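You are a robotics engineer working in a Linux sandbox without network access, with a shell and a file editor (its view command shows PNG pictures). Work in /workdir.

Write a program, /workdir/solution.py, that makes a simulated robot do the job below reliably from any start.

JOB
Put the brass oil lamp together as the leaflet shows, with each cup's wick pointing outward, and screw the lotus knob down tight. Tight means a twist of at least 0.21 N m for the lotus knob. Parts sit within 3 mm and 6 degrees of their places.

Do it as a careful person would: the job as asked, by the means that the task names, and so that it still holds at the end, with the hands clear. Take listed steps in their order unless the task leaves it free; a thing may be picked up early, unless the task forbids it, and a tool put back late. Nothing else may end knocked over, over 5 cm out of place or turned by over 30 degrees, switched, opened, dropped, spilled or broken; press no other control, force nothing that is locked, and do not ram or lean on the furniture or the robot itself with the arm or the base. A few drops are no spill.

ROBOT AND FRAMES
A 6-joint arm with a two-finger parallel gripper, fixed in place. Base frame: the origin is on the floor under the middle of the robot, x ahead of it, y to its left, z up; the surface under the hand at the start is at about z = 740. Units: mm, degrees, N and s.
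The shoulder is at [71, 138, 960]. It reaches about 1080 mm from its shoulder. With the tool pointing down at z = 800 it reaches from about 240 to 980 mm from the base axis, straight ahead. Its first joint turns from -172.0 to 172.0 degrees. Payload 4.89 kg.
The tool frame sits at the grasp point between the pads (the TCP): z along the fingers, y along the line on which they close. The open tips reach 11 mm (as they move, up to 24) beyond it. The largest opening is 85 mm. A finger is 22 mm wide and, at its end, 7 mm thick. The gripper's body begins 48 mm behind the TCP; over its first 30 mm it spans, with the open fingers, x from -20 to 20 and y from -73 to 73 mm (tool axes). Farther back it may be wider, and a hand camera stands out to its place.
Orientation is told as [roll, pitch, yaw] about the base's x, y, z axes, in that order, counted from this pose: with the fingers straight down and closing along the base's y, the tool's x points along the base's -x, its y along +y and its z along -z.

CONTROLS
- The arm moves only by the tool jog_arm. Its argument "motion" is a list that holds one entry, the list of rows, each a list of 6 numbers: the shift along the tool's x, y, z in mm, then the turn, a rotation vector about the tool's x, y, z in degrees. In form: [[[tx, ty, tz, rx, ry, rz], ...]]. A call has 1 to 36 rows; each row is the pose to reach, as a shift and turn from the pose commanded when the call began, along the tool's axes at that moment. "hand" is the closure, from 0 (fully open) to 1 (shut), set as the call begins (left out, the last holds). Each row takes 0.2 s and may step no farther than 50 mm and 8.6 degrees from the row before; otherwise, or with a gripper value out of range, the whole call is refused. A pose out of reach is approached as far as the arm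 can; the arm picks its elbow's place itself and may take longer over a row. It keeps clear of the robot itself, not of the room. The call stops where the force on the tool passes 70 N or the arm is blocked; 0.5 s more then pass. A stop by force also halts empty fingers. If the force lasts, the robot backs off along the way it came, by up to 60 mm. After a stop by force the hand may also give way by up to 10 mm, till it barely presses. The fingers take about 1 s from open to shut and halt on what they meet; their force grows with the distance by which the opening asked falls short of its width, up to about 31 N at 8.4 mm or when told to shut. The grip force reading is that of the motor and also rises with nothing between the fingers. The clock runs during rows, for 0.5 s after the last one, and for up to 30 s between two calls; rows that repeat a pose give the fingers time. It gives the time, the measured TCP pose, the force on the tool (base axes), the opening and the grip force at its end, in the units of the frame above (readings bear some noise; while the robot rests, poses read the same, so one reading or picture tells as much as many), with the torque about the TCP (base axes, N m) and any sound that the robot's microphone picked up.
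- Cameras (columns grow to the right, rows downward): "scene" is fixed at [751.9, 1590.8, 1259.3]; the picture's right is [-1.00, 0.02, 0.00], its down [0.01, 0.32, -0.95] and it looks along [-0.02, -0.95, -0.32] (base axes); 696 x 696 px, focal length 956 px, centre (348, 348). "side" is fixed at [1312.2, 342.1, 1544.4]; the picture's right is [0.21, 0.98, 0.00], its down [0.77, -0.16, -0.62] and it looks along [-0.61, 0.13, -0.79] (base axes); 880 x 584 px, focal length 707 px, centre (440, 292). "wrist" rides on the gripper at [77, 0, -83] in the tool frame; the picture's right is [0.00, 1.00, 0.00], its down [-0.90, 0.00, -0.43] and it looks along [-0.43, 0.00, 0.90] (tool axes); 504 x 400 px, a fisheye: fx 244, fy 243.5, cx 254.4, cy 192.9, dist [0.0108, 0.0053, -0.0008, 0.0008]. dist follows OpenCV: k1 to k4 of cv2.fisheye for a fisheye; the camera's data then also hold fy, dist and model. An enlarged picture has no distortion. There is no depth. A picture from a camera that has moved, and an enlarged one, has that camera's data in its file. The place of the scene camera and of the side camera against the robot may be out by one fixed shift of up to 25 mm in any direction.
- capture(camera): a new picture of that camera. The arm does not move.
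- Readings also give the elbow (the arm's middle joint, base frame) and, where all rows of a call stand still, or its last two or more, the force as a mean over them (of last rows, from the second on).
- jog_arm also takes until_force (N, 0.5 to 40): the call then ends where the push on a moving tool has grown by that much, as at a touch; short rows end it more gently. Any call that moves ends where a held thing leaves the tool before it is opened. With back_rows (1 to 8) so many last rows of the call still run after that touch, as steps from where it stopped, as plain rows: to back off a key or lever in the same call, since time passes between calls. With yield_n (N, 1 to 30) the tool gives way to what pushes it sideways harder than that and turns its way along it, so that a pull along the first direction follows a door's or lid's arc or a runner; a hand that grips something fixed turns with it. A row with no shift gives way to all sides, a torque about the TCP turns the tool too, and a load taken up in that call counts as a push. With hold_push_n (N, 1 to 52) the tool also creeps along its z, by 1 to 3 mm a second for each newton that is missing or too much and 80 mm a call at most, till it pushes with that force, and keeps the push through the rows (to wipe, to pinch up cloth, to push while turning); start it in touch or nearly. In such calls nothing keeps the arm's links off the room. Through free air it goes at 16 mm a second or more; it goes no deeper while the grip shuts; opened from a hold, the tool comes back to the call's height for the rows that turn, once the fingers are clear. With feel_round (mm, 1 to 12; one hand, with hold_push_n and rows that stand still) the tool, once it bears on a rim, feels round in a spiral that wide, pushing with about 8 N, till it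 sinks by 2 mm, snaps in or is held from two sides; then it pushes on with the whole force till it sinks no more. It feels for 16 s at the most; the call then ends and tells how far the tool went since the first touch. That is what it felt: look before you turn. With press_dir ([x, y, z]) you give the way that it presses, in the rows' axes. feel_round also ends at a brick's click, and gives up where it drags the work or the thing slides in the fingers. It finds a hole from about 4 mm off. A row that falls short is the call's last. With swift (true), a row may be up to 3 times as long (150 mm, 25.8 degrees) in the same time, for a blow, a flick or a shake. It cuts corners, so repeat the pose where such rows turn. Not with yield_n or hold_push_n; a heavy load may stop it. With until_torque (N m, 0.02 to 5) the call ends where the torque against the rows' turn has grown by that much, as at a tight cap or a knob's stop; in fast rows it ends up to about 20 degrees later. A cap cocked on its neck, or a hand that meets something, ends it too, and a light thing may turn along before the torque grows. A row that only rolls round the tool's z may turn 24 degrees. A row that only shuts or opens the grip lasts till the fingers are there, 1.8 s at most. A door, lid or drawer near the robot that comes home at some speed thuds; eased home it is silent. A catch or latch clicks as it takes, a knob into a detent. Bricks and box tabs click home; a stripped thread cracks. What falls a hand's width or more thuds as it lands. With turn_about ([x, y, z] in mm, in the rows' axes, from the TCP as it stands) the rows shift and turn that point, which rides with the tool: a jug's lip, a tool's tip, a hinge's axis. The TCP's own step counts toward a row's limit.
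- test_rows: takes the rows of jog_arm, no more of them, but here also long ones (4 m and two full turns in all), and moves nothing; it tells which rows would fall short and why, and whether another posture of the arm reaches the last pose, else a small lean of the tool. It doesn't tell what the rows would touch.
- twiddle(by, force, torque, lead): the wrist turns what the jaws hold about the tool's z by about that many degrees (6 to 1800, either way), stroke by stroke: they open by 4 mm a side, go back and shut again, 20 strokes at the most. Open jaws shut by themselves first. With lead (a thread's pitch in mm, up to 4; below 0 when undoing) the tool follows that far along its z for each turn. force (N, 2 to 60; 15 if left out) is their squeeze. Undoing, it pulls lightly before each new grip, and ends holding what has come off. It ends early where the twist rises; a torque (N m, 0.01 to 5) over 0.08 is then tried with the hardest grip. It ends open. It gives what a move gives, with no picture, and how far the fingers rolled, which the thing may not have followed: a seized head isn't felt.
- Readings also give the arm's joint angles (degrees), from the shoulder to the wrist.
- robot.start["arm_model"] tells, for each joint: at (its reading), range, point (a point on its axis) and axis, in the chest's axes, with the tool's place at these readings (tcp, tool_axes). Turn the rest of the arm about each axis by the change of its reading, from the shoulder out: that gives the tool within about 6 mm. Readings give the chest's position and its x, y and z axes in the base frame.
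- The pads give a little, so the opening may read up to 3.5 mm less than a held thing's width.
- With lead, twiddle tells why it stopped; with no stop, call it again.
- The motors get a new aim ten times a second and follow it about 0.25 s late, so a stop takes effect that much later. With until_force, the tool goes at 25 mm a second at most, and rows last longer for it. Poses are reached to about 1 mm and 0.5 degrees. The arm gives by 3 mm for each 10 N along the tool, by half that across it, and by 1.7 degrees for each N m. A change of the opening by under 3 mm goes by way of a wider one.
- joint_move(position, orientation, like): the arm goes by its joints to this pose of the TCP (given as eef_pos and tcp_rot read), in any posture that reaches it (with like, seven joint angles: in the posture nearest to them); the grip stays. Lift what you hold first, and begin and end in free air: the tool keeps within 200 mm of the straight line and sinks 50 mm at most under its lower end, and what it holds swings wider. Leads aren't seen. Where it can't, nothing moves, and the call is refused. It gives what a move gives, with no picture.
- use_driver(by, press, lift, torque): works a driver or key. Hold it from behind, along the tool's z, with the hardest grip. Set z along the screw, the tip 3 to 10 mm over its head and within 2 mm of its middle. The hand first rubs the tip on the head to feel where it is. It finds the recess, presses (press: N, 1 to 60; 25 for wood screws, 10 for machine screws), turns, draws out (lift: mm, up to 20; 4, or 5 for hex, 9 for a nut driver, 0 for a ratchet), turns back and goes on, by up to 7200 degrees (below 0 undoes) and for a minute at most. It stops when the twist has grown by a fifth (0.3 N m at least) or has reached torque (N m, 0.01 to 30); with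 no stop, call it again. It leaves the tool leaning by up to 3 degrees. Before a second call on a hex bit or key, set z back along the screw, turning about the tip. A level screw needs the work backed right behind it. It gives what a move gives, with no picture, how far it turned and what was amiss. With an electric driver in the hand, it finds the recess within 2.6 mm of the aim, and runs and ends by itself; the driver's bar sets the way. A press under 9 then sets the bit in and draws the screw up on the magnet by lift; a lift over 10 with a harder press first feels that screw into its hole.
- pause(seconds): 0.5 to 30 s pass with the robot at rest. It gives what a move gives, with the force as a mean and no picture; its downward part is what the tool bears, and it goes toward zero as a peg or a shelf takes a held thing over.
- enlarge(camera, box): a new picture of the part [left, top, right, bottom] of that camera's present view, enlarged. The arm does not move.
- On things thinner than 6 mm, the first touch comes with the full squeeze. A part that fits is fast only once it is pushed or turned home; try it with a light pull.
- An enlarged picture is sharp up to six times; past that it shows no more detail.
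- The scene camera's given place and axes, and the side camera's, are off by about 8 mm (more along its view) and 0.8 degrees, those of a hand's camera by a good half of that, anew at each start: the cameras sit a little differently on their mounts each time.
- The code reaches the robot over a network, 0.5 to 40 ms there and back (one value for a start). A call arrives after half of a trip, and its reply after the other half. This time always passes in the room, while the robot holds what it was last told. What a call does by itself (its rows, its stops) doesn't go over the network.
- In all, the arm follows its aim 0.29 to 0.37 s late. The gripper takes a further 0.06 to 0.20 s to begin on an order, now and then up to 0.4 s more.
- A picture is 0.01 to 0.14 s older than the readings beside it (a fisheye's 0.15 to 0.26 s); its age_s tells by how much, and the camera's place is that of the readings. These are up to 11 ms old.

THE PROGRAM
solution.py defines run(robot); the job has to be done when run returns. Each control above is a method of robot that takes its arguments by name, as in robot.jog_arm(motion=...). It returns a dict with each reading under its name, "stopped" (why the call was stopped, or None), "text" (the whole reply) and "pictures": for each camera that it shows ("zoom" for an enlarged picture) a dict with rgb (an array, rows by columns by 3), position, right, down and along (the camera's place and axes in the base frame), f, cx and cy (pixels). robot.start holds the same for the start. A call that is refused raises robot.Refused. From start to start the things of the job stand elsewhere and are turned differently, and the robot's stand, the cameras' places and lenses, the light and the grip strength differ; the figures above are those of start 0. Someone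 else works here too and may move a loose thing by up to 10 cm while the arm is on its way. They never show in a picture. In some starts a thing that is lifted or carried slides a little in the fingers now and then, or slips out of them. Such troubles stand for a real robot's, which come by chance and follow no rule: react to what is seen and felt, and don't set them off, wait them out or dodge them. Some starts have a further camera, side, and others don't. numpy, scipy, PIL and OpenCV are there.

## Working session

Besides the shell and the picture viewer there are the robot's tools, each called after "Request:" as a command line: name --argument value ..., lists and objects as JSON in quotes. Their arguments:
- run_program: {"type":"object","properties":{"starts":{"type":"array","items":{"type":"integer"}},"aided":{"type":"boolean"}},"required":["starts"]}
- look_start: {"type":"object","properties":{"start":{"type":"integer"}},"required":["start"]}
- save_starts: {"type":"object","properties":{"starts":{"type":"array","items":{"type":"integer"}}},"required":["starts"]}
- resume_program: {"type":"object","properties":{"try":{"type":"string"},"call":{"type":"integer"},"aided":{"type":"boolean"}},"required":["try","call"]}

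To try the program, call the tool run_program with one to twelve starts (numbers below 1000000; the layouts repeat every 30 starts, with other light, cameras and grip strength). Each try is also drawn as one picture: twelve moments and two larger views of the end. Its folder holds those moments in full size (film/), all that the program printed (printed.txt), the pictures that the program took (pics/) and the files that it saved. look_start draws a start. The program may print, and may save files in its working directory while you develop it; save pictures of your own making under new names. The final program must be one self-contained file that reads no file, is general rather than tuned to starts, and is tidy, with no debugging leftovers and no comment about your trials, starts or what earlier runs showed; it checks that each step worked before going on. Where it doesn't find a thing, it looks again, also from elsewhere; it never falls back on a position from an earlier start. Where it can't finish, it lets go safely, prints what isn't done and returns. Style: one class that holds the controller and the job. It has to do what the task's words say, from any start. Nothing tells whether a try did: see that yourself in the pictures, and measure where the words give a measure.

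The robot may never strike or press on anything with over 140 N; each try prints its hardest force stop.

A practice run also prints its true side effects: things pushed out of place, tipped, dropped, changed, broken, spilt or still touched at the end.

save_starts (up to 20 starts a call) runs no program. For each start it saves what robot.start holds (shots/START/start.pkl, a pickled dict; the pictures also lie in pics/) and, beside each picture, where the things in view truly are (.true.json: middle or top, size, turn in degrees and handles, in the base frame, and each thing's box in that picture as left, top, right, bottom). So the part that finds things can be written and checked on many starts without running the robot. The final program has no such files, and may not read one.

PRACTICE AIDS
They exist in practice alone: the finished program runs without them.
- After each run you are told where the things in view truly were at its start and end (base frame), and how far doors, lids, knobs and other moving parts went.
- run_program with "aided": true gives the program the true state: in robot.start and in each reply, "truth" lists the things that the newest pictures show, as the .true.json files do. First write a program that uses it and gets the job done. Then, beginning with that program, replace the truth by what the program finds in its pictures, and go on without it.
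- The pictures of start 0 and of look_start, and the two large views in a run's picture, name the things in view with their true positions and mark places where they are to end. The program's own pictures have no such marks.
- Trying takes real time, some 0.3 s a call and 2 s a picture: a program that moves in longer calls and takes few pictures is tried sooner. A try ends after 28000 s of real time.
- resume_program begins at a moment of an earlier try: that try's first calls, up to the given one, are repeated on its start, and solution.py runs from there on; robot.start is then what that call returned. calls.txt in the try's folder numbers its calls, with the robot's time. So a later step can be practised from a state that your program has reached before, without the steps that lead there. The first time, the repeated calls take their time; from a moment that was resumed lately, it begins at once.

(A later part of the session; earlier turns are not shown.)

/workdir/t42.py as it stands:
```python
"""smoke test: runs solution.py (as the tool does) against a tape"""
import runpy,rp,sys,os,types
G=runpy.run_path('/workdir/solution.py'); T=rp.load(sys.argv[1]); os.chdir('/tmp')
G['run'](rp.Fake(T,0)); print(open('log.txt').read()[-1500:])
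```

```bash
cd /workdir && sed -n 1,480p job.py
```

```text
# ---------------------------------------------------------------- the job

STATIONS = ((0, 150), (1, 125), (1, 55), (0, 90), (0, 30), (0, -30), (0, -90), (-1, -55), (-1, -125), (0, -150))
TILTS = (0, 6, -6, 12, -12, 20, -20, 28, -28, 36, 42, 48)
LEANS = np.arange(-62., 47, 6)
YAWS = np.arange(0., 360, 6)
NOTHING = np.zeros((0, 3))
MAST = np.vstack([circle(55, z) for z in range(1320, 1500, 20)]) + [-165, -145, 0]  # the robot's own
ROOMY = .55  # share of the wanted room that is good enough
SETTLE = 4  # rows of rest after which the arm stands still for a picture
TORQUE, PITCH = .26, 1.25


def thing(name, axes, place):
    """A part, or with no name something else of brass, and where its base is."""
    return Record(name=name, axes=axes, place=place, skin=(KIT[name] if name else STRANGER).skin)


def stranger_at(place):
    return thing(None, np.eye(3), place)


def points_of(things):
    return np.vstack([NOTHING, *(each.skin @ each.axes.T + each.place for each in things)])


def without(things, *some):
    return [each for each in things if each not in some]


def apart(place, things):
    """Whether a place on the table is clear of these things."""
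    return cKDTree(points_of(things)).query(place + 5 * UP)[0] > 15


def hiding(views, things):
    """Copies of the views that are blank where these things are."""
    views, points = deepcopy(views), thinned(points_of(things), 6)
    for view in views:
        blank_out(view, points)
    return views


def upright(part):
    return part.axes[2, 2] > .99


class Trouble(Exception):
    """A step went wrong; the text says how."""


class LampBuilder:
    def __init__(self, robot):
        self.robot, self.state = robot, robot.start
        self.lens = view_of(robot.start['pictures']['wrist'])
        place, axes = self.pose()
        self.mount = self.given_mount = Record(at=(self.lens.eye - place) @ axes, axes=self.lens.axes @ axes)
        self.foot = TABLE * UP
        self.rim = self.cloud = self.clutter = NOTHING
        self.leaflets, self.slid = [], []
        self.loose, self.built, self.emptied, self.held = [], [], [], None
        self.last = None  # the part that was held last, where it was then
        self.level = None  # the height from which the hand came down to a part or a seat
        self.surveyed = self.tight = False
        self.troubles = Counter()

    def doubt(self, text):
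        """Stops for a fresh look at everything, unless this doubt has had one already."""
        if not self.troubles[len(self.built), text]:
            raise Trouble(text)

    # ------------------------------------------------------------ moving

    def pose(self):
        turned = Rotation.from_euler('xyz', self.state['tcp_rot'], degrees=True).as_matrix()
        return np.array(self.state['eef_pos'], float), turned @ DOWN

    def order(self, control, **arguments):
        """Runs one of the robot's controls and sees that the held part is still there."""
        self.state = control(**arguments)
        if self.held:
            self.last = self.carried()
            if self.state['gripper_width'] < self.held.width - 7:
                self.held = None
                raise Trouble(f'the {self.last.name} slipped out of the fingers')

    def follow(self, places, axes, rest=0, **options):
        """Runs through the poses and rests on the last; False if the arm was stopped."""
        rows = np.minimum(np.arange(len(places) + rest), len(places) - 1)
        places, axes = places[rows], axes[rows]
        while len(places):
            here, frame = self.pose()
            rows = np.c_[(places - here) @ frame, rotvec(frame.T @ axes)][:36]
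            rows = rows[np.cumsum(np.linalg.norm(rows[:, 3:], axis=1) > 165) == 0]
            self.order(self.robot.jog_arm, motion=[rows.tolist()], **options)
            if self.state['stopped']:
                return False
            places, axes = places[len(rows):], axes[len(rows):]
        return True

    def go(self, place, axes, rest=0, **options):
        if not self.follow(*leg(self.pose(), (place, axes)), rest, **options):
            self.order(self.robot.pause, seconds=.5)
            raise Trouble('the arm was stopped on its way')
        if np.linalg.norm(self.pose()[0] - place) > 12:
            raise Trouble('the arm fell short')

    def sink(self, place, axes, force=4, gentle=9):
        """Goes straight down to a pose, the last millimetres slowly; False if the tool met something."""
        depth = max(self.pose()[0][2] - place[2], .5)
        heights = np.r_[depth - .5, np.arange(depth - 40, gentle, -40), np.arange(gentle, -1, -1.5)]
        places = place + heights[(heights >= 0) & (heights < depth), None] * UP
        return self.follow(places, np.array([axes] * len(places)), until_force=force)

    def rise(self, height):
        place, axes = self.pose()
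        self.go(place + height * UP, axes)

    def withdraw(self):
        """Goes back up the way that the hand came down."""
        if self.level:
            self.rise(self.level - self.pose()[0][2])
        self.level = None

    def orbit(self, pose, centre, first, last, **options):
        """Turns the hand about the plumb line through centre, from one angle to another, counted from a pose."""
        turns = turn(np.linspace(first, last, 2 + int(abs(last - first) / 5))[1:, None] * UP)
        return self.follow(centre + turns @ (pose[0] - centre), turns @ pose[1], 1, **options)

    def fingers(self, width):
        self.go(*self.pose(), hand=1 - np.clip(width, 0, 85) / 85)

    def release(self):
        self.held = None
        self.fingers(self.state['gripper_width'] + 11)

    def lamp(self):
        return [Record(skin=FOOT.skin, axes=np.eye(3), place=self.foot), *self.built]

    def obstacles(self, *but, seat=None, finished=False):
        """Points on all that stands about, but for some things and for what lies right under a seat."""
        points = np.r_[self.clutter, points_of(without(self.loose + self.lamp() + self.leaflets, *but))]
        if seat:
            points = points[(span(points - seat.place) > 45) | (points[:, 2] > seat.place[2] + 2)]
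        return cKDTree(np.vstack([points, MAST, ROD + self.foot, CROWN + self.foot if finished else NOTHING]))

    def room(self, obstacles, places, axes, balls, spare=8):
        """For each pose, the least share of the wanted room that is left round arm and hand; -9 if out of reach."""
        swing, bend, roll, centres, radii = posture(places, axes)
        able = (bend > spare) & (bend < 158 - spare) & (np.maximum(np.abs(roll), np.abs(swing)) < 176 - spare)
        share = np.where(able, np.minimum(.5 + bend / 30, 2), -9)
        grip = places[able, None] + balls[:, :3] @ axes[able].swapaxes(1, 2)
        for centres, radii, wanted in ((centres[able], radii, 15), (grip, balls[:, 3], balls[:, 4])):
            height = centres[..., 2] - self.foot[2] - radii
            gaps = obstacles.query(centres, distance_upper_bound=np.max(radii + 2 * wanted))[0] - radii
            shares = np.minimum(gaps / wanted, np.where(radii < 10, height + 2, height / wanted))
            share[able] = np.minimum(share[able], shares.min(1))
        return share

    def carried(self):
        """The held part as it is in the room."""
        tcp, tool = self.pose()
        return thing(self.held.name, tool @ self.held.axes, tcp + tool @ self.held.place)

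    def body(self, width=None):
        """The hand and what it holds, as balls in the tool frame."""
        balls = hand(np.clip(width or self.state['gripper_width'], 0, 85))
        if self.held:
            skin = thinned(points_of([self.held]), 8)
            balls = np.r_[balls, np.c_[skin, np.tile([4, 5], (len(skin), 1))]]
        return balls

    def travel(self, place, axes, width=None):
        """Goes to a pose by the shortest way that leaves room, and opens the fingers to a width if one is given."""
        obstacles, balls = self.obstacles(), self.body(width) * [1, 1, 1, 1, 3]
        ends, frames = map(np.array, zip(self.pose(), (place, axes)))
        at_ends = self.room(obstacles, ends, frames, balls, 0).clip(-1)

        def margin(route, step):
            places, frames = path(route, step)
            away = np.linalg.norm(places[:, None] - ends, axis=2)
            need = np.minimum(at_ends + away / 20, at_ends.clip(0) + away / 200).min(1).clip(None, 1)
            room = self.room(obstacles, places, frames, balls, 0)
            return (room - need).min() + 2 * min(0, room.min() - min(0, *at_ends))

        route, found = find_route(self.pose(), (place, axes), margin)
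        if found < -.8:
            raise Trouble('the arm has no free way')
        for pose in route[1:]:
            self.go(*pose, rest=SETTLE * (pose is route[-1]), **({'hand': 1 - width / 85} if width else {}))

    # ------------------------------------------------------------ looking

    def aimed(self, view):
        view.eye, view.axes = view.tcp + view.tool @ self.mount.at, self.mount.axes @ view.tool.T
        return view

    def look(self, points=None, hide=(), past_hand=True):
        """A picture of the hand's camera, enlarged round the points if given; blank at the hand and what is to hide."""
        tcp, tool = self.pose()
        if points is None:
            picture = self.robot.capture(camera='wrist')['pictures']['wrist']
        else:
            self.lens.tcp, self.lens.tool = tcp, tool
            pixels, size = project(self.aimed(self.lens), points), np.array(self.lens.grey.shape[::-1])
            half = int(np.clip(np.ptp(pixels, axis=0).max() * .6 + 4, 42, size.min() / 2))
            middle = np.clip((pixels.min(0) + pixels.max(0)) / 2, half, size - half).astype(int)
            box = np.r_[middle - half, middle + half].tolist()
            picture = self.robot.enlarge(camera='wrist', box=box)['pictures']['zoom']
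        view = view_of(picture)
        view.tcp, view.tool = tcp, view.axes.T @ self.given_mount.axes
        balls = self.body()[:None if past_hand else 0]
        blank_out(self.aimed(view), tcp + balls[:, :3] @ tool.T, balls[:, 3])
        return hiding([view], hide)[0]

    def overhead(self, centre, turned, tilt=8, back=30, height=350):
        """A pose high above everything from which the camera looks down on a place."""
        way = bearing(centre - SHOULDER)
        axes = tool_axes(way + turned, tilt)
        place = np.r_[centre[:2], self.foot[2] + height] - back * heading(way + turned)
        while posture(place[None], axes[None])[1][0] < 38:
            place = place - 10 * heading(way)
        return place, axes

    def station(self, side, turned, wider=0):
        """One of the poses, over the foot and to both sides of it, from which the table is searched."""
        centre = SHOULDER + turn(side * (17 + 5 * wider) * UP) @ (self.foot - SHOULDER)
        return self.overhead(centre, turned, 8 + 7 * wider, 30 + 50 * wider)

    def inspect(self, place, hide=()):
        """Close views of what is at a place, from up to four directions that differ as much as may be."""
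        axes = tool_axes(*np.array([(yaw, tilt) for yaw in YAWS[::3] for tilt in (-20, 0, 20, 36)]).T)
        places, obstacles, views = place + 15 * UP - 120 * axes[:, :, 2], self.obstacles(), []
        eyes = places + axes @ self.mount.at
        sight = obstacles.query(np.linspace(place + 15 * UP, eyes, 30)[10:])[0].min(0)
        merit = (self.room(obstacles, places, axes, self.body()) > 1.5) * (60 + 7 * sight.clip(0, 20))
        chosen = []
        while len(chosen) < 4 and merit.max() > 40:
            chosen.append(np.argmax(merit - eyes[:, 2] / 100))
            merit = np.minimum(merit, np.linalg.norm(eyes - eyes[chosen[-1]], axis=1))
        for i in sorted(chosen, key=posture(places, axes)[2].__getitem__):
            self.travel(places[i], axes[i])
            views.append(self.look(np.r_[circle(50, 0), circle(50, 40)] + place, hide))
        return views

    def table_grid(self, centre, half, cell):
        x, y = np.mgrid[-half:half + 1:cell, -half:half + 1:cell]
        return np.dstack([centre[0] + x, centre[1] + y, np.full(x.shape, self.foot[2])])

    def spot_foot(self, views, centre, half, cell):
        """The foot's likeliest place in a square."""
        places = self.table_grid(centre, half, cell).reshape(-1, 3)
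        places = places[(span(places - SHOULDER) > 250) & (span(places - SHOULDER) < 1000)]
        scores = np.concatenate([foot_scores(views, some) for some in np.array_split(places, 8)])
        return places[scores.argmax()]

    def calibrate(self, views):
        """Finds the foot and the camera's true seat on the hand together, from views all round the foot."""
        stiffness, moved = np.array([0, 0, 60, .3, .3, .3, 20, 20, 20]), np.zeros(9)
        moved[2] = self.foot[2] - TABLE
        for reach in (12, 6, 3, 1.5, 1):
            matrix, offsets, errors = [], [], []
            for view in map(self.aimed, views):
                rim = outline(view, FOOT.shape, np.eye(3), self.foot)
                points, way, offset, error = measure(view, rim, np.eye(3), self.foot, reach)
                matrix.append(np.c_[way, -way @ view.tool, -np.radians(np.cross(points - view.eye, way)) @ view.tool])
                offsets.append(offset)
                errors.append(error)
            step = solve(*map(np.concatenate, (matrix, offsets, errors)), reach / 3, stiffness + .01, -moved)
            moved += step
            self.foot = self.foot + step[:3]
            self.mount = Record(at=self.mount.at + step[3:6], axes=self.mount.axes @ turn(step[6:]).T)
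        return fit(list(map(self.aimed, views)), FOOT.shape, np.eye(3), self.foot, reaches=(1.5,))[2]

    def survey(self):
        """Finds the foot, calibrates the camera on it, and maps all that stands in the way."""
        self.rise(max(self.foot[2] + 350 - self.pose()[0][2], 0))
        scene = view_of(self.robot.capture(camera='scene')['pictures']['scene'])
        pairs, zooms = [], []
        self.foot = self.spot_foot([scene], SHOULDER, 1000, 10)
        for side, turned in STATIONS:
            place, axes = self.station(side, turned)
            self.go(place, axes, SETTLE)
            first = self.look()
            if not side:
                self.foot = self.spot_foot([first], self.foot, 30 if pairs else 200, 5)
                zooms.append(self.look(circle(80, 0) + self.foot))
            self.go(place - 45 * axes[:, 1] - 15 * UP, axes, SETTLE)
            pairs.append((first, self.look()))
        if self.calibrate(zooms) < .5:
            self.mount, self.foot = self.given_mount, TABLE * UP
            raise Trouble('the lamp foot was not found')
        self.map_obstacles(pairs)
        for height, tilt, back in ((ROD_TOP + 30, 36, 15), (115, 36, 80), (105, 0, 100)):
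            for place, axes in self.views_round(height, tilt, back):
                self.travel(place, axes)
                zooms.append(self.look(circle(66, 0) + self.foot))
                _, found, match = fit(zooms[-1:], FOOT.shape, np.eye(3), self.foot, ANY_WAY[:3])
                if match < .3 or span(found - self.foot) > 8:
                    self.doubt('the lamp foot is no longer where it was')
        self.calibrate(zooms)
        self.map_obstacles(pairs)
        self.surveyed = True

    def views_round(self, height, tilt, back):
        """Up to three roomy poses that face the foot from different sides."""
        yaws = bearing(self.foot - SHOULDER) + np.arange(-150., 151, 10)
        places, axes = self.foot + height * UP - back * heading(yaws), tool_axes(yaws, tilt)
        roomy = np.flatnonzero(self.room(self.obstacles(), places, axes, self.body()) > 1.5)
        if not len(roomy):
            return []
        chosen = np.unique(roomy[np.abs(roomy[:, None] - np.linspace(3, 27, 3 if tilt else 2)).argmin(0)])
        here = posture(*(np.array([x]) for x in self.pose()))[2][0]
        return [(places[i], axes[i]) for i in (chosen if here > 0 else chosen[::-1])]

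    def map_obstacles(self, pairs):
        """Finds the table's rim, the leaflets and the clutter from pairs of views."""
        clouds, table = [stereo(*map(self.aimed, pair)) for pair in pairs], self.foot[2]
        clouds = [cloud[span(cloud - self.foot) < 800] for cloud in clouds]
        self.leaflets, self.cloud = [], agreed(clouds, table + 15, np.inf)
        while leaflet := find_leaflet(self.cloud, self.foot):
            self.leaflets.append(leaflet)
            points = (self.cloud - leaflet.place) @ leaflet.axes
            self.cloud = self.cloud[(cKDTree(BOARD).query(points)[0] > 25) & (off_sole(points) > 0)]
        on_table = np.r_[agreed(clouds, table - 12, table + 12), points_of(self.lamp() + self.leaflets)]
        self.rim = ConvexHull(on_table[:, :2]).equations
        self.set_clutter()

    def inland(self, points):
        """How far points lie inside the table's rim."""
        return -(points[:, :2] @ self.rim[:, :2].T + self.rim[:, 2]).max(1)

    def set_clutter(self):
        """Takes the points that belong to no part, low specks apart, as solid down to the table.

        Bare steel hardly shows in the pictures, so what stands high, well apart from the kit, counts as higher still.
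        """
        table, kit = self.foot[2], points_of(self.lamp() + self.parts())
        self.cloud = self.cloud[cKDTree(np.r_[kit, ROD + self.foot]).query(self.cloud)[0] > 22]
        solid = np.r_[self.cloud[self.cloud[:, 2] > table + 45], crowded(self.cloud, 30, 40)]
        high = crowded(self.cloud[(self.cloud[:, 2] > table + 35) & (span(self.cloud - self.foot) > 260)], 30, 25)
        kit = np.array([self.foot, *(part.place for part in self.standing())])
        high = thinned(high[cKDTree(kit[:, :2]).query(high[:, :2])[0] > 130] * [1, 1, 0] + (table + 230) * UP, 8)
        solid = np.vstack([np.r_[solid, high] - drop * UP for drop in range(0, 300, 8)])
        self.clutter = thinned(solid[solid[:, 2] > table + 5], 6)

    # ------------------------------------------------------------ reading the lamp

    def wanted(self):
        """The names of the parts that are still to be built in, in their order."""
        names = list(ORDER)
        for part in self.built:
            names.remove(part.name)
        return names

    def cups(self):
        return [part for part in self.built if part.name == CUP]

    def rod_seat(self, name):
        height = FOOT.height + sum(KIT[other].height for other in ORDER[:ORDER.index(name)] if other != CUP)
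        return Record(place=self.foot + height * UP, depth=ROD_TOP - height, folds=5,
                      yaw=bearing(self.foot - SHOULDER) + 36 if name == CARRIER else None)

    def peg_seats(self):
        carrier = self.built[ORDER.index(CARRIER)]
        return [Record(place=carrier.place + PEG_REACH * heading(yaw) + PEG_SEAT * UP, depth=PEG_TOP - PEG_SEAT,
                       folds=1, yaw=yaw) for yaw in bearing(carrier.axes[:, 0]) + np.arange(0, 360, 72)]

    def next_seat(self, name):
        """Where a part goes; for a cup, the farthest free peg."""
        if name != CUP:
            return self.rod_seat(name)
        free = [seat for seat in self.peg_seats() if all(span(seat.place - cup.place) > 30 for cup in self.cups())]
        return max(free, key=lambda seat: span(seat.place - SHOULDER))

    def fit_lamp(self, views, free=SHIFT, reaches=(6, 3, 1.5)):
        """Fits the lamp as far as it is built: (turn, place, match)."""
        shape = FOOT.shape + [piece @ part.axes.T + part.place - self.foot
                              for part in self.built for piece in KIT[part.name].shape]
        return fit(views, shape, np.eye(3), self.foot, free, reaches, 300)

    def move_lamp(self, axes, place):
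        for part in self.built:
            part.axes, part.place = axes @ part.axes, place + axes @ (part.place - self.foot)
        self.foot = place

    def track_foot(self, views, reaches=(6, 3, 1.5)):
        """Follows the foot by a few millimetres; False if it isn't there."""
        _, place, match = fit(views, FOOT.shape, np.eye(3), self.foot, SHIFT, reaches)
        if match > .2:
            self.move_lamp(np.eye(3), place)
        return match > .2

    def check_rod(self):
        """Looks whether the next part, if it was let go over the rod, is on it: then brass hides the steel there."""
        name = self.last.name
        if self.wanted()[:1] != [name] or name == CUP or span(self.last.place - self.foot) > 25:
            return
        self.travel(*self.overhead(self.foot, 60 * (-1) ** self.troubles.total()))
        view = self.look(np.r_[circle(70, 0), circle(10, ROD_TOP)] + self.foot)
        if not self.track_foot([view]):
            self.doubt('the lamp is no longer where it was')
        seat = self.rod_seat(name)
        line = seat.place + 3.5 * heading(bearing(view.eye - seat.place)) \
            + np.linspace(.45, .85, 9)[:, None] * min(KIT[name].height, seat.depth) * UP
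        rod, foot = (np.nanmedian(sample(view.tint, project(view, p))) for p in (line, circle(50, 14) + self.foot))
        if rod > (.93 if CARRIER in self.wanted() else .75) * foot:  # low down, the steel mirrors the foot
            self.built.append(thing(name, np.eye(3), seat.place))

    def check_pegs(self):
        """Looks from plumb above how the carrier is turned and which pegs bear cups."""
        if CARRIER in self.wanted():
            return
        self.travel(*self.overhead(self.foot, 150, tilt=-6, back=-68, height=310))
        view = self.look(circle(92, 150) + self.foot)
        if BOWL in self.wanted():
            self.track_foot([view])
        self.built, carrier = without(self.built, *self.cups()), self.built[ORDER.index(CARRIER)]
        carrier.axes = best_turn([view], carrier.axes, carrier.place, np.arange(-36., 36), SPOKES, SPOKES @ turn(36 * UP))
        for seat in self.peg_seats():
            axes, place, match = fit([view], KIT[CUP].shape[:-1], turn(seat.yaw * UP), seat.place)
            if match > .2 and brassiness([view], place + circle(15, 24)).mean() > .6:
                self.built.append(thing(CUP, axes, seat.place))
        axes, place, match = self.fit_lamp([view], SHIFT_AND_TURN)
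        self.move_lamp(axes, self.foot)
        if match < .3 or span(place - self.foot) > 3:
            self.doubt('the lamp is no longer where it was')

    # ------------------------------------------------------------ taking stock

    def take_stock(self, wider):
        """Finds the lamp as it stands, and the brass things round it, and names them from enlarged views."""
        stations, above, zooms = [self.station(*station, wider) for station in STATIONS], [], []
        for pose in stations:
            self.travel(*pose)
            above.append(self.look())
        if not self.track_foot(above):
            self.move_lamp(np.eye(3), self.spot_foot(above, self.foot, 130, 5))
            if not self.track_foot(above, (12, 6, 3, 1.5)):
                raise Trouble('the lamp foot was not found')
        if self.last:
            self.check_rod()
            self.check_pegs()
        above = hiding(above, self.lamp() + [Record(skin=PRINT, axes=x.axes, place=x.place) for x in self.leaflets])
        places = self.brass_spots(above)
        for i in (8, 7, 2, 1, 0, 3, 5, 9, 6, 4):
            fresh = []
            for place in places:
                if shows(above[i], place) and sum(shows(view, place) for view in zooms) < 3 \
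                        and not any(shows(view, place) for view in fresh) and span(place - above[i].eye) < 430:
                    if not fresh:
                        self.travel(*stations[i])
                    fresh.append(self.look(circle(80, 10) + place, self.lamp()))
            zooms += fresh
        before, self.loose = self.loose, self.name_parts(places, zooms)
        self.find_strangers(above)
        self.set_clutter()
        self.examine_changes(before, above)

    def brass_spots(self, views):
        """The places on the table round the lamp where something of brass stands."""
        grid = self.table_grid(self.foot, 550, 3)
        brass = cv2.morphologyEx(brassiness(views, grid + 10 * UP), cv2.MORPH_CLOSE, np.ones((5, 5)))
        solid = cv2.GaussianBlur(brass, (0, 0), 1) > .7
        depth = cv2.GaussianBlur(distance_transform_edt(solid) * 3, (0, 0), 1.2)
        peaks = (depth == maximum_filter(depth, 9)) & (depth > 4) & (span(grid - self.foot) > 70)
        return list(grid[peaks][np.argsort(-depth[peaks])])

    def name_parts(self, places, zooms):
        """The parts that stand at these places, named so that they best make up what is still to be built in."""
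        wanted, fits, parts = Counter(self.wanted()), [], []
        for place in places:
            views = [view for view in zooms if shows(view, place)]
            for name in wanted if views else ():
                guess = place if name == CARRIER else best_shift(views, KIT[name].skin, place)[0]
                axes, base, match = fit_part(views, name, np.eye(3), guess, reaches=(9, 4, 2, 1.5))
                if match > .42:
                    fits.append((match - .25 / len(views) - span(base - self.foot) / 2000, name, axes, base))
```

```bash
cd /workdir && sed -n 481,960p job.py
```

```text
        for _, name, axes, place in sorted(fits, key=lambda found: -found[0]):
            if wanted[name] > 0 and apart(place, parts):
                parts.append(thing(name, axes, place))
                wanted[name] -= 1
        return parts

    def parts(self):
        return [each for each in self.loose if each.name]

    def standing(self, name=None):
        return [part for part in self.parts() if upright(part) and name in (None, part.name)]

    def missing(self):
        return list(Counter(self.wanted()) - Counter(part.name for part in self.loose))

    def find_strangers(self, views):
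        """Notes the brass that is left in the views besides the known parts."""
        self.loose = self.parts()
        for place in self.brass_spots(hiding(views, self.loose)):
            if apart(place, self.loose):
                self.loose.append(stranger_at(place))

    def note(self, part):
        self.loose = [each for each in self.loose if each.name or apart(each.place, [part])] + [part]

    def examine_changes(self, before, views):
        """Looks closely at the parts that have moved, and at the other brass things as long as a part is missing."""
        def known(each):
            return any(old.name == each.name and upright(old) and span(old.place - each.place) < (4 if old.name else 15)
                       for old in before)

        unsure = []
        for part in self.parts():
            if before and not known(part):
                self.loose = without(self.loose, part) + [stranger_at(part.place)]
                if not self.examine(self.loose[-1]):
                    unsure.append(part)
        self.find_strangers(views)
        for each in sorted(self.loose, key=lambda each: (known(each), span(each.place - self.foot))):
            if not each.name and self.missing() and each in self.loose:
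                self.examine(each)
        for part in unsure:
            if part.name in self.missing():
                self.note(part)

    def examine(self, stranger):
        """Looks closely whether a thing is one of the missing parts, standing or fallen; True if it is."""
        views = self.inspect(stranger.place, self.lamp() + self.parts())
        name, axes, place, match = max(((name, *fit_tumbled(views, name, stranger.place)) for name in self.missing()),
                                       key=lambda found: found[3])
        if match < .38:
            return False
        part = thing(name, axes, place)
        if upright(part):
            part.axes = turn(bearing(axes[:, 0]) * UP)
        self.loose = without(self.loose, stranger)
        self.note(part)
        return True

    # ------------------------------------------------------------ choosing a grip

    def grip_room(self, obstacles, kind, place, tilt, lift, spread=14):
        """For each of the yaws, the room round the robot while it comes down by lift to grip a part at a place."""
        offsets, axes = grip_pose(kind, YAWS, tilt)
        room, balls = np.full(len(YAWS), 1.), hand(min(kind.width + spread, 85))
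        for height in np.linspace(0, lift, 3 + int(lift / 45)):
            if (fair := room > -2).any():
                room[fair] = np.minimum(room[fair], self.room(obstacles, place + offsets[fair] + height * UP,
                                                              axes[fair], balls))
        return room

    def plan(self, parts, *gone, seat=None, tilts=TILTS, finished=False):
        """The roomiest way to take one of these standing parts and, if a seat is given, to set it there."""
        kind, best, seat_room = KIT[parts[0].name], Record(score=-np.inf), -9
        takes = [self.obstacles(part, *gone, finished=finished) for part in parts]
        puts = self.obstacles(parts[0], *gone, seat=seat)
        turned = YAWS - YAWS[:, None]
        effort = (np.abs(wrap(YAWS + 90 - bearing(self.pose()[1][:, 1])))[:, None] + np.abs(wrap(turned))) / 30000
        for tilt in tilts:
            cost = abs(tilt) / 200
            if best.score > .9 - cost:
                break
            put = self.grip_room(puts, kind, seat.place, tilt, seat.depth + 25, 9) if seat else np.ones(len(YAWS))
            seat_room = max(seat_room, put.max())
            for part, obstacles in zip(parts, takes):
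                lift = 35 if part.place[2] > self.foot[2] + 100 else kind.height - kind.floor + 45
                take, yaw = self.grip_room(obstacles, kind, part.place, tilt, lift), bearing(part.axes[:, 0])
                askew = (90 - np.abs(np.abs(wrap(YAWS - yaw)) - 90)) * (part.name == CUP)
                room = np.minimum(np.where(askew < 37, take, -9)[:, None], put)
                if seat and seat.yaw is not None:
                    room[np.abs(wrap((yaw + turned - seat.yaw) * seat.folds)) > 3 * seat.folds] = -9
                score = room - effort - cost - askew[:, None] / 400
                i, j = np.unravel_index(score.argmax(), score.shape)
                if score[i, j] > best.score:
                    end = yaw + turned[i, j]
                    if seat and seat.yaw is not None:
                        end -= wrap((end - seat.yaw) * seat.folds) / seat.folds
                    offset, axes = grip_pose(kind, YAWS[i], tilt)
                    best = Record(score=score[i, j], room=room[i, j], part=part, offset=offset, axes=axes, lift=lift,
                                  width=kind.width, opening=min(kind.width + 14, 85), end=turn(end * UP))
        best.seat, best.seat_room = seat, seat_room
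        return best

    def plan_righting(self, part, *gone):
        """The best way to pinch a fallen part and to stand it up, or to lay it where and how that can be done."""
        kind, axis, obstacles = KIT[part.name], part.axes[:, 2], self.obstacles(part, *gone)
        tilt, best = np.degrees(np.arccos(np.clip(axis[2], -1, 1))), Record(score=-np.inf, room=-9, part=part)
        ways = [bearing(axis)] if tilt < 170 else bearing(part.axes[:, 0]) + YAWS[::30 if part.name == CUP else 5]
        for way, side in product(ways, (1, -1)):
            axes = tool_axes(way + 90 - 90 * side, LEANS)
            tips = kind.belly * axis + 7 * axes[:, :, 2]
            tips[:, 2] = np.maximum(tips[:, 2], self.foot[2] + 1.5 - part.place[2] + 11 * np.abs(axes[:, 2, 0]))
            offsets = tips - finger_tip(kind.girth) * axes[:, :, 2]
            across = 2 * np.abs((kind.skin @ part.axes.T - kind.belly * axis) @ axes[0, :, 1]).max()
            opening = min((kind.girth if part.name == CARRIER else across) + 14, 85)
            room = np.min([self.room(obstacles, part.place + offsets + height * UP, axes, hand(width))
                           for height, width in ((0, kind.girth), (0, opening), (25, opening), (60, opening))], 0)
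            righted = side * (LEANS - LEANS[:, None])
            left = np.abs(tilt - righted)
            steady = (left < .8 * kind.steady) | (np.abs(left[..., None] - kind.rests).min(2) < 15)
            score = np.where(steady & (room[:, None] > .1), room[:, None].clip(None, 1) - left / 100, -np.inf) \
                - (np.abs(LEANS) + np.abs(LEANS[:, None])) / 1000
            i, j = np.unravel_index(score.argmax(), score.shape)
            if score[i, j] > best.score:
                best = Record(score=score[i, j], room=room[i], part=part, offset=offsets[i], axes=axes[i], lift=60,
                              width=kind.girth, opening=opening, end=turn(righted[i, j] * heading(way - 90)) @ part.axes)
        best.seat = None
        return best

    def knob_tilts(self):
        """The least tilt with which the hand reaches the knob on the rod all through a stroke."""
        seat, ahead = self.rod_seat(KNOB), np.abs(wrap(YAWS - bearing(self.foot - SHOULDER))) < 50
        obstacles = self.obstacles(*(part for part in self.built if part.name == KNOB), seat=seat)
        return [max((0, 12, 20, 28, 36, 48), key=lambda tilt: min(
            self.grip_room(obstacles, KIT[KNOB], seat.place, tilt, 40)[ahead].min(), .8))]

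    # ------------------------------------------------------------ handling parts

    def approach(self, way):
        self.travel(way.part.place + way.offset + way.lift * UP, way.axes, way.opening)
        self.level = self.pose()[0][2]

    def grip(self, way):
        """Comes down from above a part and shuts the fingers on it."""
        place = way.part.place + way.offset
        for gap in (5, 0):
            if not self.sink(place + gap * UP, way.axes, gentle=3):
                if self.pose()[0][2] > place[2] + 1:
                    raise Trouble(f'the fingers met something on the way to the {way.part.name}')
                self.rise(1.5)
        self.fingers(0)
        if not way.width - 5 < self.state['gripper_width'] < max(way.opening - 9, way.width + 4):
            raise Trouble(f'the fingers did not close on the {way.part.name}')

    def take(self, way):
        """Looks once more where a loose part is, grips it and lifts it."""
        part = way.part
        self.approach(way)
        view = self.look(points_of([part]), without(self.loose + self.lamp(), part))
        axes, place, match = fit_part([view], part.name, part.axes, part.place)
        if match < .25:
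            self.doubt(f'the {part.name} is not where it was')
        else:
            part.place = place
            if upright(part) and way.axes[2, 2] < -.96 and np.linalg.norm(rotvec(axes @ part.axes.T)) < 10:
                part.axes = axes
        self.grip(way)
        tcp, tool = self.pose()
        self.held = thing(part.name, tool.T @ part.axes, (part.place - tcp) @ tool * [1, 0, 1])
        self.held.width = min(way.width, self.state['gripper_width'])
        self.loose = without(self.loose, part)
        self.emptied.append(part.place)
        self.withdraw()

    def check_grip(self):
        """Looks how far the held part has slid down in the fingers."""
        held, shape = self.held, KIT[self.held.name].shape
        view = self.look(points_of([self.carried()]), past_hand=False)
        view.eye, view.axes, down = self.mount.at, self.mount.axes, -view.tool[2]
        lever = held.place - [0, 0, finger_tip(held.width) - 6]
        ways = np.array([[*down, 0, 0, 0], [*np.radians(np.cross([0, 1, 0], lever)), 0, 1, 0]])
        _, place, match = max((fit([view], shape, held.axes, held.place + slid * down, ways, (4, 2, 1.5))
                               for slid in (0, 4, 8)), key=lambda found: found[2])
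        if match > max(.35, fit([view], shape, held.axes, held.place, ways[:0], (1.5,))[2] + .1):
            held.place = held.place + down * ((place - held.place) @ down)

    def holding(self, place, axes):
        """The tool's pose that holds the part at a place and with these axes."""
        tool = axes @ self.held.axes.T
        return place - tool @ self.held.place, tool

    def enter(self, seat, axes):
        """Brings the held part's hole onto the tip of the rod or peg, trying round about where it bears on the rim."""
        tip, name = seat.place + seat.depth * UP, self.held.name
        for attempt, aside in enumerate(np.r_[np.zeros((2, 3)), circle(1.6, 0, 6), circle(3.2, 0, 10)]):
            if attempt:
                self.rise(12)
            if attempt % 6 == 1:
                self.check_grip()
            for gap in (9, 6, 3.5):
                self.sink(*self.holding(tip + aside + gap * UP, axes), gentle=0)
                if span(self.carried().place - tip - aside) < .9:
                    break
            self.sink(*self.holding(tip + aside - 6 * UP, axes), gentle=15)
            if self.carried().place[2] < tip[2] - (1.3 if name == KNOB else 3):
                return
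        raise Trouble(f'the {name} does not slip on')

    def put(self, seat, axes):
        """Lowers the held part onto the rod, a peg or the table, and lets go; the knob gets its first turns."""
        name = self.held.name
        self.travel(*self.holding(seat.place + (max(seat.depth, 10) + 25) * UP, axes))
        self.level = self.pose()[0][2]
        if seat.depth:
            _, place, match = self.fit_lamp([self.look(points_of(self.lamp()), self.loose)])
            if match < .2 or span(place - self.foot) > 3:
                self.doubt('the lamp is no longer where it was')
            self.enter(seat, axes)
        if seat.depth and name == KNOB:
            self.held = None
            self.screw(720)
        else:
            if self.carried().place[2] > seat.place[2] + 12:
                self.sink(*self.holding(seat.place + 8 * UP, axes), force=12, gentle=0)
            if not self.sink(*self.holding(seat.place + (.5 if name == CUP else -.5) * UP, axes)) and name == CUP:
                self.rise(2)
            self.release()
        self.withdraw()

    def set_down(self, axes):
        """Sets the held part, leaning as these axes do, on a clear place of the table where it is easily taken again."""
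        part, obstacles = thing(self.held.name, axes, np.zeros(3)), self.obstacles(finished=True)
        known = np.array([self.foot, *(each.place for each in self.loose), *self.emptied])
        places = (known + np.array([.25, .5, .75, 1])[:, None, None, None] * (known[:, None] - known)).reshape(-1, 3)
        places = thinned(places * [1, 1, 0] + self.foot[2] * UP, 30)
        clear = obstacles.query(places + 10 * UP)[0] - span(points_of([part])).max()
        merit = np.minimum(clear, 50) / 40 - np.abs(span(places - SHOULDER) - 690) / 300 \
            - np.maximum(170 - span(places - self.foot), 0) / 120 - span(places - self.pose()[0]) / 500
        turns = turn(YAWS[:, None] * UP) @ axes
        offsets, tools = self.holding(np.zeros(3), turns)
        balls = hand(self.held.width)
        lowest = min(points_of([part])[:, 2].min(), (offsets[0, 2] + balls[:, :3] @ tools[0, 2] - balls[:, 3]).min() - 1)
        lead = int(round(bearing(axes[:, 0 if upright(part) else 2]) / 6)) + 30
        balls, best = hand(min(self.held.width + 11, 85)), (-np.inf,)
        for i in np.argsort(-merit)[:16]:
            base = places[i] - lowest * UP
            room = np.min([self.room(obstacles, base + offsets + height * UP, tools, balls) for height in (0, 35)], 0)
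            again = self.grip_room(obstacles, KIT[part.name], places[i], 42 * (axes[2, 2] < .8), 45).clip(0)
            score = 3 * room.clip(None, 1) + np.roll(again, -lead) + again.mean() + merit[i] - np.abs(wrap(YAWS)) / 2000
            best = max(best, (score.max(), i, score.argmax()))
        part.place, part.axes = places[best[1]] - lowest * UP, turns[best[2]]
        stood = upright(self.carried())
        self.put(Record(place=part.place, depth=0), part.axes)
        if stood:
            self.loose.append(part)
        else:
            self.loose.append(stranger_at(points_of([part]).mean(0) * [1, 1, 0] + self.foot[2] * UP))
            self.examine(self.loose[-1])

    def screw(self, angle):
        """Turns the gripped knob by up to this angle and lets go of it; True if it got tight."""
        pose = self.pose()
        if pose[1][2, 2] < -.995:
            self.order(self.robot.twiddle, by=angle, force=30, torque=TORQUE, lead=PITCH)
            return 'torque asked for' in str(self.state['stopped'])
        start, at = wrap(bearing(self.foot - SHOULDER) + 135 - bearing(pose[1][:, 1])), 0
        for _ in range(angle // 90):
            self.orbit(pose, self.foot, at, start)
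            self.fingers(0)
            tight, at = not self.orbit(pose, self.foot, start, start - 90, until_torque=TORQUE), start - 90
            self.release()
            if tight:
                return True
        return False

    # ------------------------------------------------------------ making room

    def move_aside(self, way):
        self.take(way)
        self.set_down(way.part.axes if upright(way.part) else way.end)

    def leaflet_goals(self, leaflet, way):
        """Poses on the table, the nearest first, in which a leaflet is well clear of the robot on a way."""
        ends = [(way.part.place, np.eye(3), way.lift)]
        if way.seat:
            ends.append((way.seat.place, way.end @ way.part.axes.T, way.seat.depth + 25))
        poses = [(place + turned @ way.offset + height * UP, turned @ way.axes)
                 for place, turned, lift in ends for height in np.linspace(0, lift, 3)]
        tcps, tools = map(np.array, zip(*poses))
        balls, (*_, centres, radii) = hand(way.opening)[::3], posture(tcps, tools)
        centres = np.concatenate([centres, tcps[:, None] + balls[:, :3] @ tools.swapaxes(1, 2)], 1)
        moves = np.array(list(product(range(-150, 151, 30), range(-300, 301, 30), range(-60, 61, 15))))
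        moves = moves[np.argsort(np.linalg.norm(moves * [1.5, 1, 5], axis=1))]
        frames, places = turn(moves[:, 2:] * UP) @ leaflet.axes, leaflet.place + moves * [1, 1, 0] @ leaflet.axes.T
        steady, board = self.inland(places + 64 * frames[:, :, 0]) > 50, cKDTree(BOARD)
        for axes, place in zip(frames[steady], places[steady]):
            gaps = board.query((centres - place) @ axes, distance_upper_bound=120)[0] - np.r_[radii, balls[:, 3]]
            if gaps.min() > 25 and board.query((SHOULDER - place) @ axes)[0] > 230:
                yield axes, place

    def shift_leaflet(self, leaflet, way):
        """Slides a leaflet out of a way if there is a free place for it; True if so."""
        obstacles = self.obstacles(leaflet, finished=True)
        about = thinned(obstacles.data * [1, 1, 0], 12)
        for axes, place in self.leaflet_goals(leaflet, way):
            frames, places = glide(leaflet, axes, place)
            gaps = off_sole((about - places[:, None]) @ frames)
            for pinch in PINCHES if (gaps > np.minimum(gaps[0] - 2, 20)).all() else ():
                if self.room(obstacles, places + frames @ pinch.at, frames @ pinch.axes, hand(70)).min() > 1:
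                    self.slid.append((leaflet, pinch, leaflet.axes, leaflet.place))
                    self.slide(leaflet, pinch, axes, place)
                    return True
        return False

    def slide(self, leaflet, pinch, axes, place):
        """Pinches a leaflet by its top edge and slides it over the table to a pose."""
        way = Record(part=leaflet, offset=leaflet.axes @ pinch.at, axes=leaflet.axes @ pinch.axes,
                     lift=70, width=6.5, opening=70)
        self.approach(way)
        self.grip(way)
        frames, places = glide(leaflet, axes, place)
        arrived = self.follow(places + frames @ pinch.at, frames @ pinch.axes, 2, until_force=8)
        tcp, tool = self.pose()
        leaflet.axes = turn(bearing(tool @ pinch.axes[0]) * UP)
        leaflet.place = (tcp - leaflet.axes @ pinch.at) * [1, 1, 0] + place[2] * UP
        self.fingers(way.opening)
        self.withdraw()
        if not arrived:
            raise Trouble('the leaflet does not slide')

    def put_leaflets_back(self):
        while self.slid:
            self.slide(*self.slid[-1])
            self.slid.pop()

    def make_room(self, planner, way):
        """Moves a leaflet, a neighbour or the part itself to a better place if that gives more room; False if not."""
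        for leaflet in self.leaflets:
            if (wish := planner(leaflet)).room > max(way.room + .2, 0) and self.shift_leaflet(leaflet, wish):
                return True
        alike = self.standing(way.part.name) if way.seat else []
        near = [part for part in without(self.standing(), way.part, *alike) if span(part.place - way.part.place) < 170]
        for i, part in enumerate(alike + near):
            after = way.seat_room if i < len(alike) else planner(part).room
            if after > way.room + .2 and (detour := self.plan([part])).room > max(way.room + .2, -.5):
                self.move_aside(detour)
                return True
        return False

    def roomy_way(self, planner):
        """The planner's way, once up to three things that take its room are moved; planner(thing) omits a thing."""
        way = planner()
        for _ in range(3):
            if way.room > ROOMY or not self.make_room(planner, way):
                break
            way = planner()
        return way

    def stand_up_fallen(self):
        for _ in range(4):
            fallen = without(self.parts(), *self.standing())
            if not fallen:
                return
            easiest = max(fallen, key=lambda part: self.plan_righting(part).score)
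            if (way := self.roomy_way(partial(self.plan_righting, easiest))).room < 0:
                return
            self.move_aside(way)

    def clear_surroundings(self):
        """Moves the parts that the lamp's arms and cups would keep the hand from."""
        for part in [part for part in self.standing() if ORDER.index(part.name) > ORDER.index(CARRIER)]:
            if part in self.loose and (later := self.plan([part], *self.leaflets, finished=True).room) < ROOMY:
                if self.plan([part], *self.leaflets).room > max(later + .2, 0):
                    if (way := self.roomy_way(partial(self.plan, [part]))).room > 0:
                        self.move_aside(way)

    # ------------------------------------------------------------ the steps

    def add(self, name):
        """Builds in one part and checks that it is there."""
        seat, tilts = self.next_seat(name), self.knob_tilts() if name == KNOB else TILTS
        if not self.standing(name):
            raise Trouble(f'the {name} was not found' if name in self.missing() else f'the {name} has fallen over')
        way = self.roomy_way(lambda *gone: self.plan(self.standing(name), *gone, seat=seat, tilts=tilts))
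        if way.room < -.5:
            raise Trouble(f'there is no room to take the {name}')
        count = len(self.built)
        self.take(way)
        self.put(seat, way.end)
        if name != CUP:
            self.check_rod()
        if name in (CARRIER, CUP):
            self.check_pegs()
        if len(self.built) <= count:
            raise Trouble(f'the {name} is not on the lamp')

    def set_wicks(self, limits):
        """Measures where the wicks point and twists the cups that are off by more than the round's limit."""
        for limit in limits:
            self.check_pegs()
            if CUP in self.wanted():
                raise Trouble('a cup has come off')
            errors = []
            for cup in self.cups():
                cup.axes, place, _ = fit_part([self.look(points_of([cup]))], CUP, cup.axes, cup.place)
                errors.append(wrap(bearing(place - self.foot) - bearing(cup.axes[:, 0])))
            if np.abs(errors).max() <= limit:
                return
            for cup, error in zip(self.cups(), errors):
                if abs(error) > limit and (way := self.plan([cup])).room > 0:
                    self.approach(way)
                    self.grip(way)
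                    self.orbit(self.pose(), cup.place, 0, error)
                    self.release()
                    self.withdraw()
        raise Trouble('a wick does not point outward')

    def tighten(self):
        """Screws the knob tight and checks that it has come down on the bead."""
        knob, seat = next(part for part in self.built if part.name == KNOB), self.rod_seat(KNOB)
        knob.place = seat.place + 4 * UP
        way = self.plan([knob], tilts=self.knob_tilts())
        if way.room < -.5:
            raise Trouble('the lotus knob is out of reach')
        self.approach(way)
        self.grip(way)
        twisted = any(self.screw(1080) for _ in range(3))
        self.withdraw()
        if not twisted:
            raise Trouble('the lotus knob does not get tight')
        _, place, match = fit(self.inspect(seat.place), KIT[KNOB].shape, np.eye(3), knob.place, ANY_WAY[:3], (8, 4, 2, 1.5))
        if match < .2:
            self.doubt('the lotus knob is hard to see')
        elif place[2] > seat.place[2] + 3:
            raise Trouble('the lotus knob is not down on the bead')
        self.tight = True

    def assemble(self):
        while wanted := self.wanted():
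            self.stand_up_fallen()
            if wanted[0] in (COLLAR, CARRIER):
                self.clear_surroundings()
            if wanted[0] == SHORT_STEM:
                self.set_wicks((2.5, 3, 3.5, 4.5, 5))
            self.add(wanted[0])
        if not self.tight:
            self.tighten()
        self.put_leaflets_back()
        self.set_wicks((4, 4.5, 5, 5))

    def back_off(self):
        """Lifts the hand clear and puts down what it still holds."""
        self.order(self.robot.pause, seconds=2)
        if not self.held and self.state['grasp_force'] > 5 or self.state['gripper_width'] < 15:
            self.fingers(max(self.state['gripper_width'] + 11, 32))
        self.withdraw()
        if self.held:
            self.set_down(self.carried().axes)

    def build(self):
        """Does the job; after any trouble it takes stock anew and goes on from what it finds."""
        repeats = 0
        while repeats < 4 and self.troubles.total() < 20:
            try:
                if self.troubles:
                    self.back_off()
                if not self.surveyed:
                    self.survey()
                self.take_stock(wider=max(repeats - 1, 0))
                self.assemble()
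                return print('The lamp is built and its knob is tight.')
            except (Trouble, self.robot.Refused) as trouble:
                print(f'Trouble: {trouble}.')
                self.troubles[len(self.built), str(trouble)] += 1
                repeats = self.troubles[len(self.built), str(trouble)]
        with suppress(Trouble, self.robot.Refused):
            self.back_off()
            self.put_leaflets_back()
        print('Not done:', ', '.join(self.wanted() + ['tightening the knob'] * (not self.tight)) or 'setting the wicks')
```

```bash
cd /workdir && timeout 400 python3 t42.py 028_start11 2>&1 | tail -8
```

```text
[148 266s] seen [-0.21, -0.51, 0.0] 0.79 dyaw 0.0 grip 25.3 [0.0, -0.9, -0.4]
[152 273s] put long stem [247.0, 676.0, 794.0] 176.0 lamp[0.4,-0.5,0.0]r0.0m0.83
[159 283s] enter miss [0.4, 0.5, 2.6] [-0.6, 0.0, -1.6] STOP
[160 291s] put miss [0.1, -0.5, 1.3] [0.8, 0.4, -0.9] 
[161 293s] put miss [0.9, 0.3, 2.4] [-0.2, -0.7, -1.2] STOP
[163 296s] rod foot[0.2,-0.1,0.0]m0.91 ON long stem (0, 794.0)
[165 299s] SLIDE [-30.0, -120.0, 0.0] 0.0 pinch -80
```

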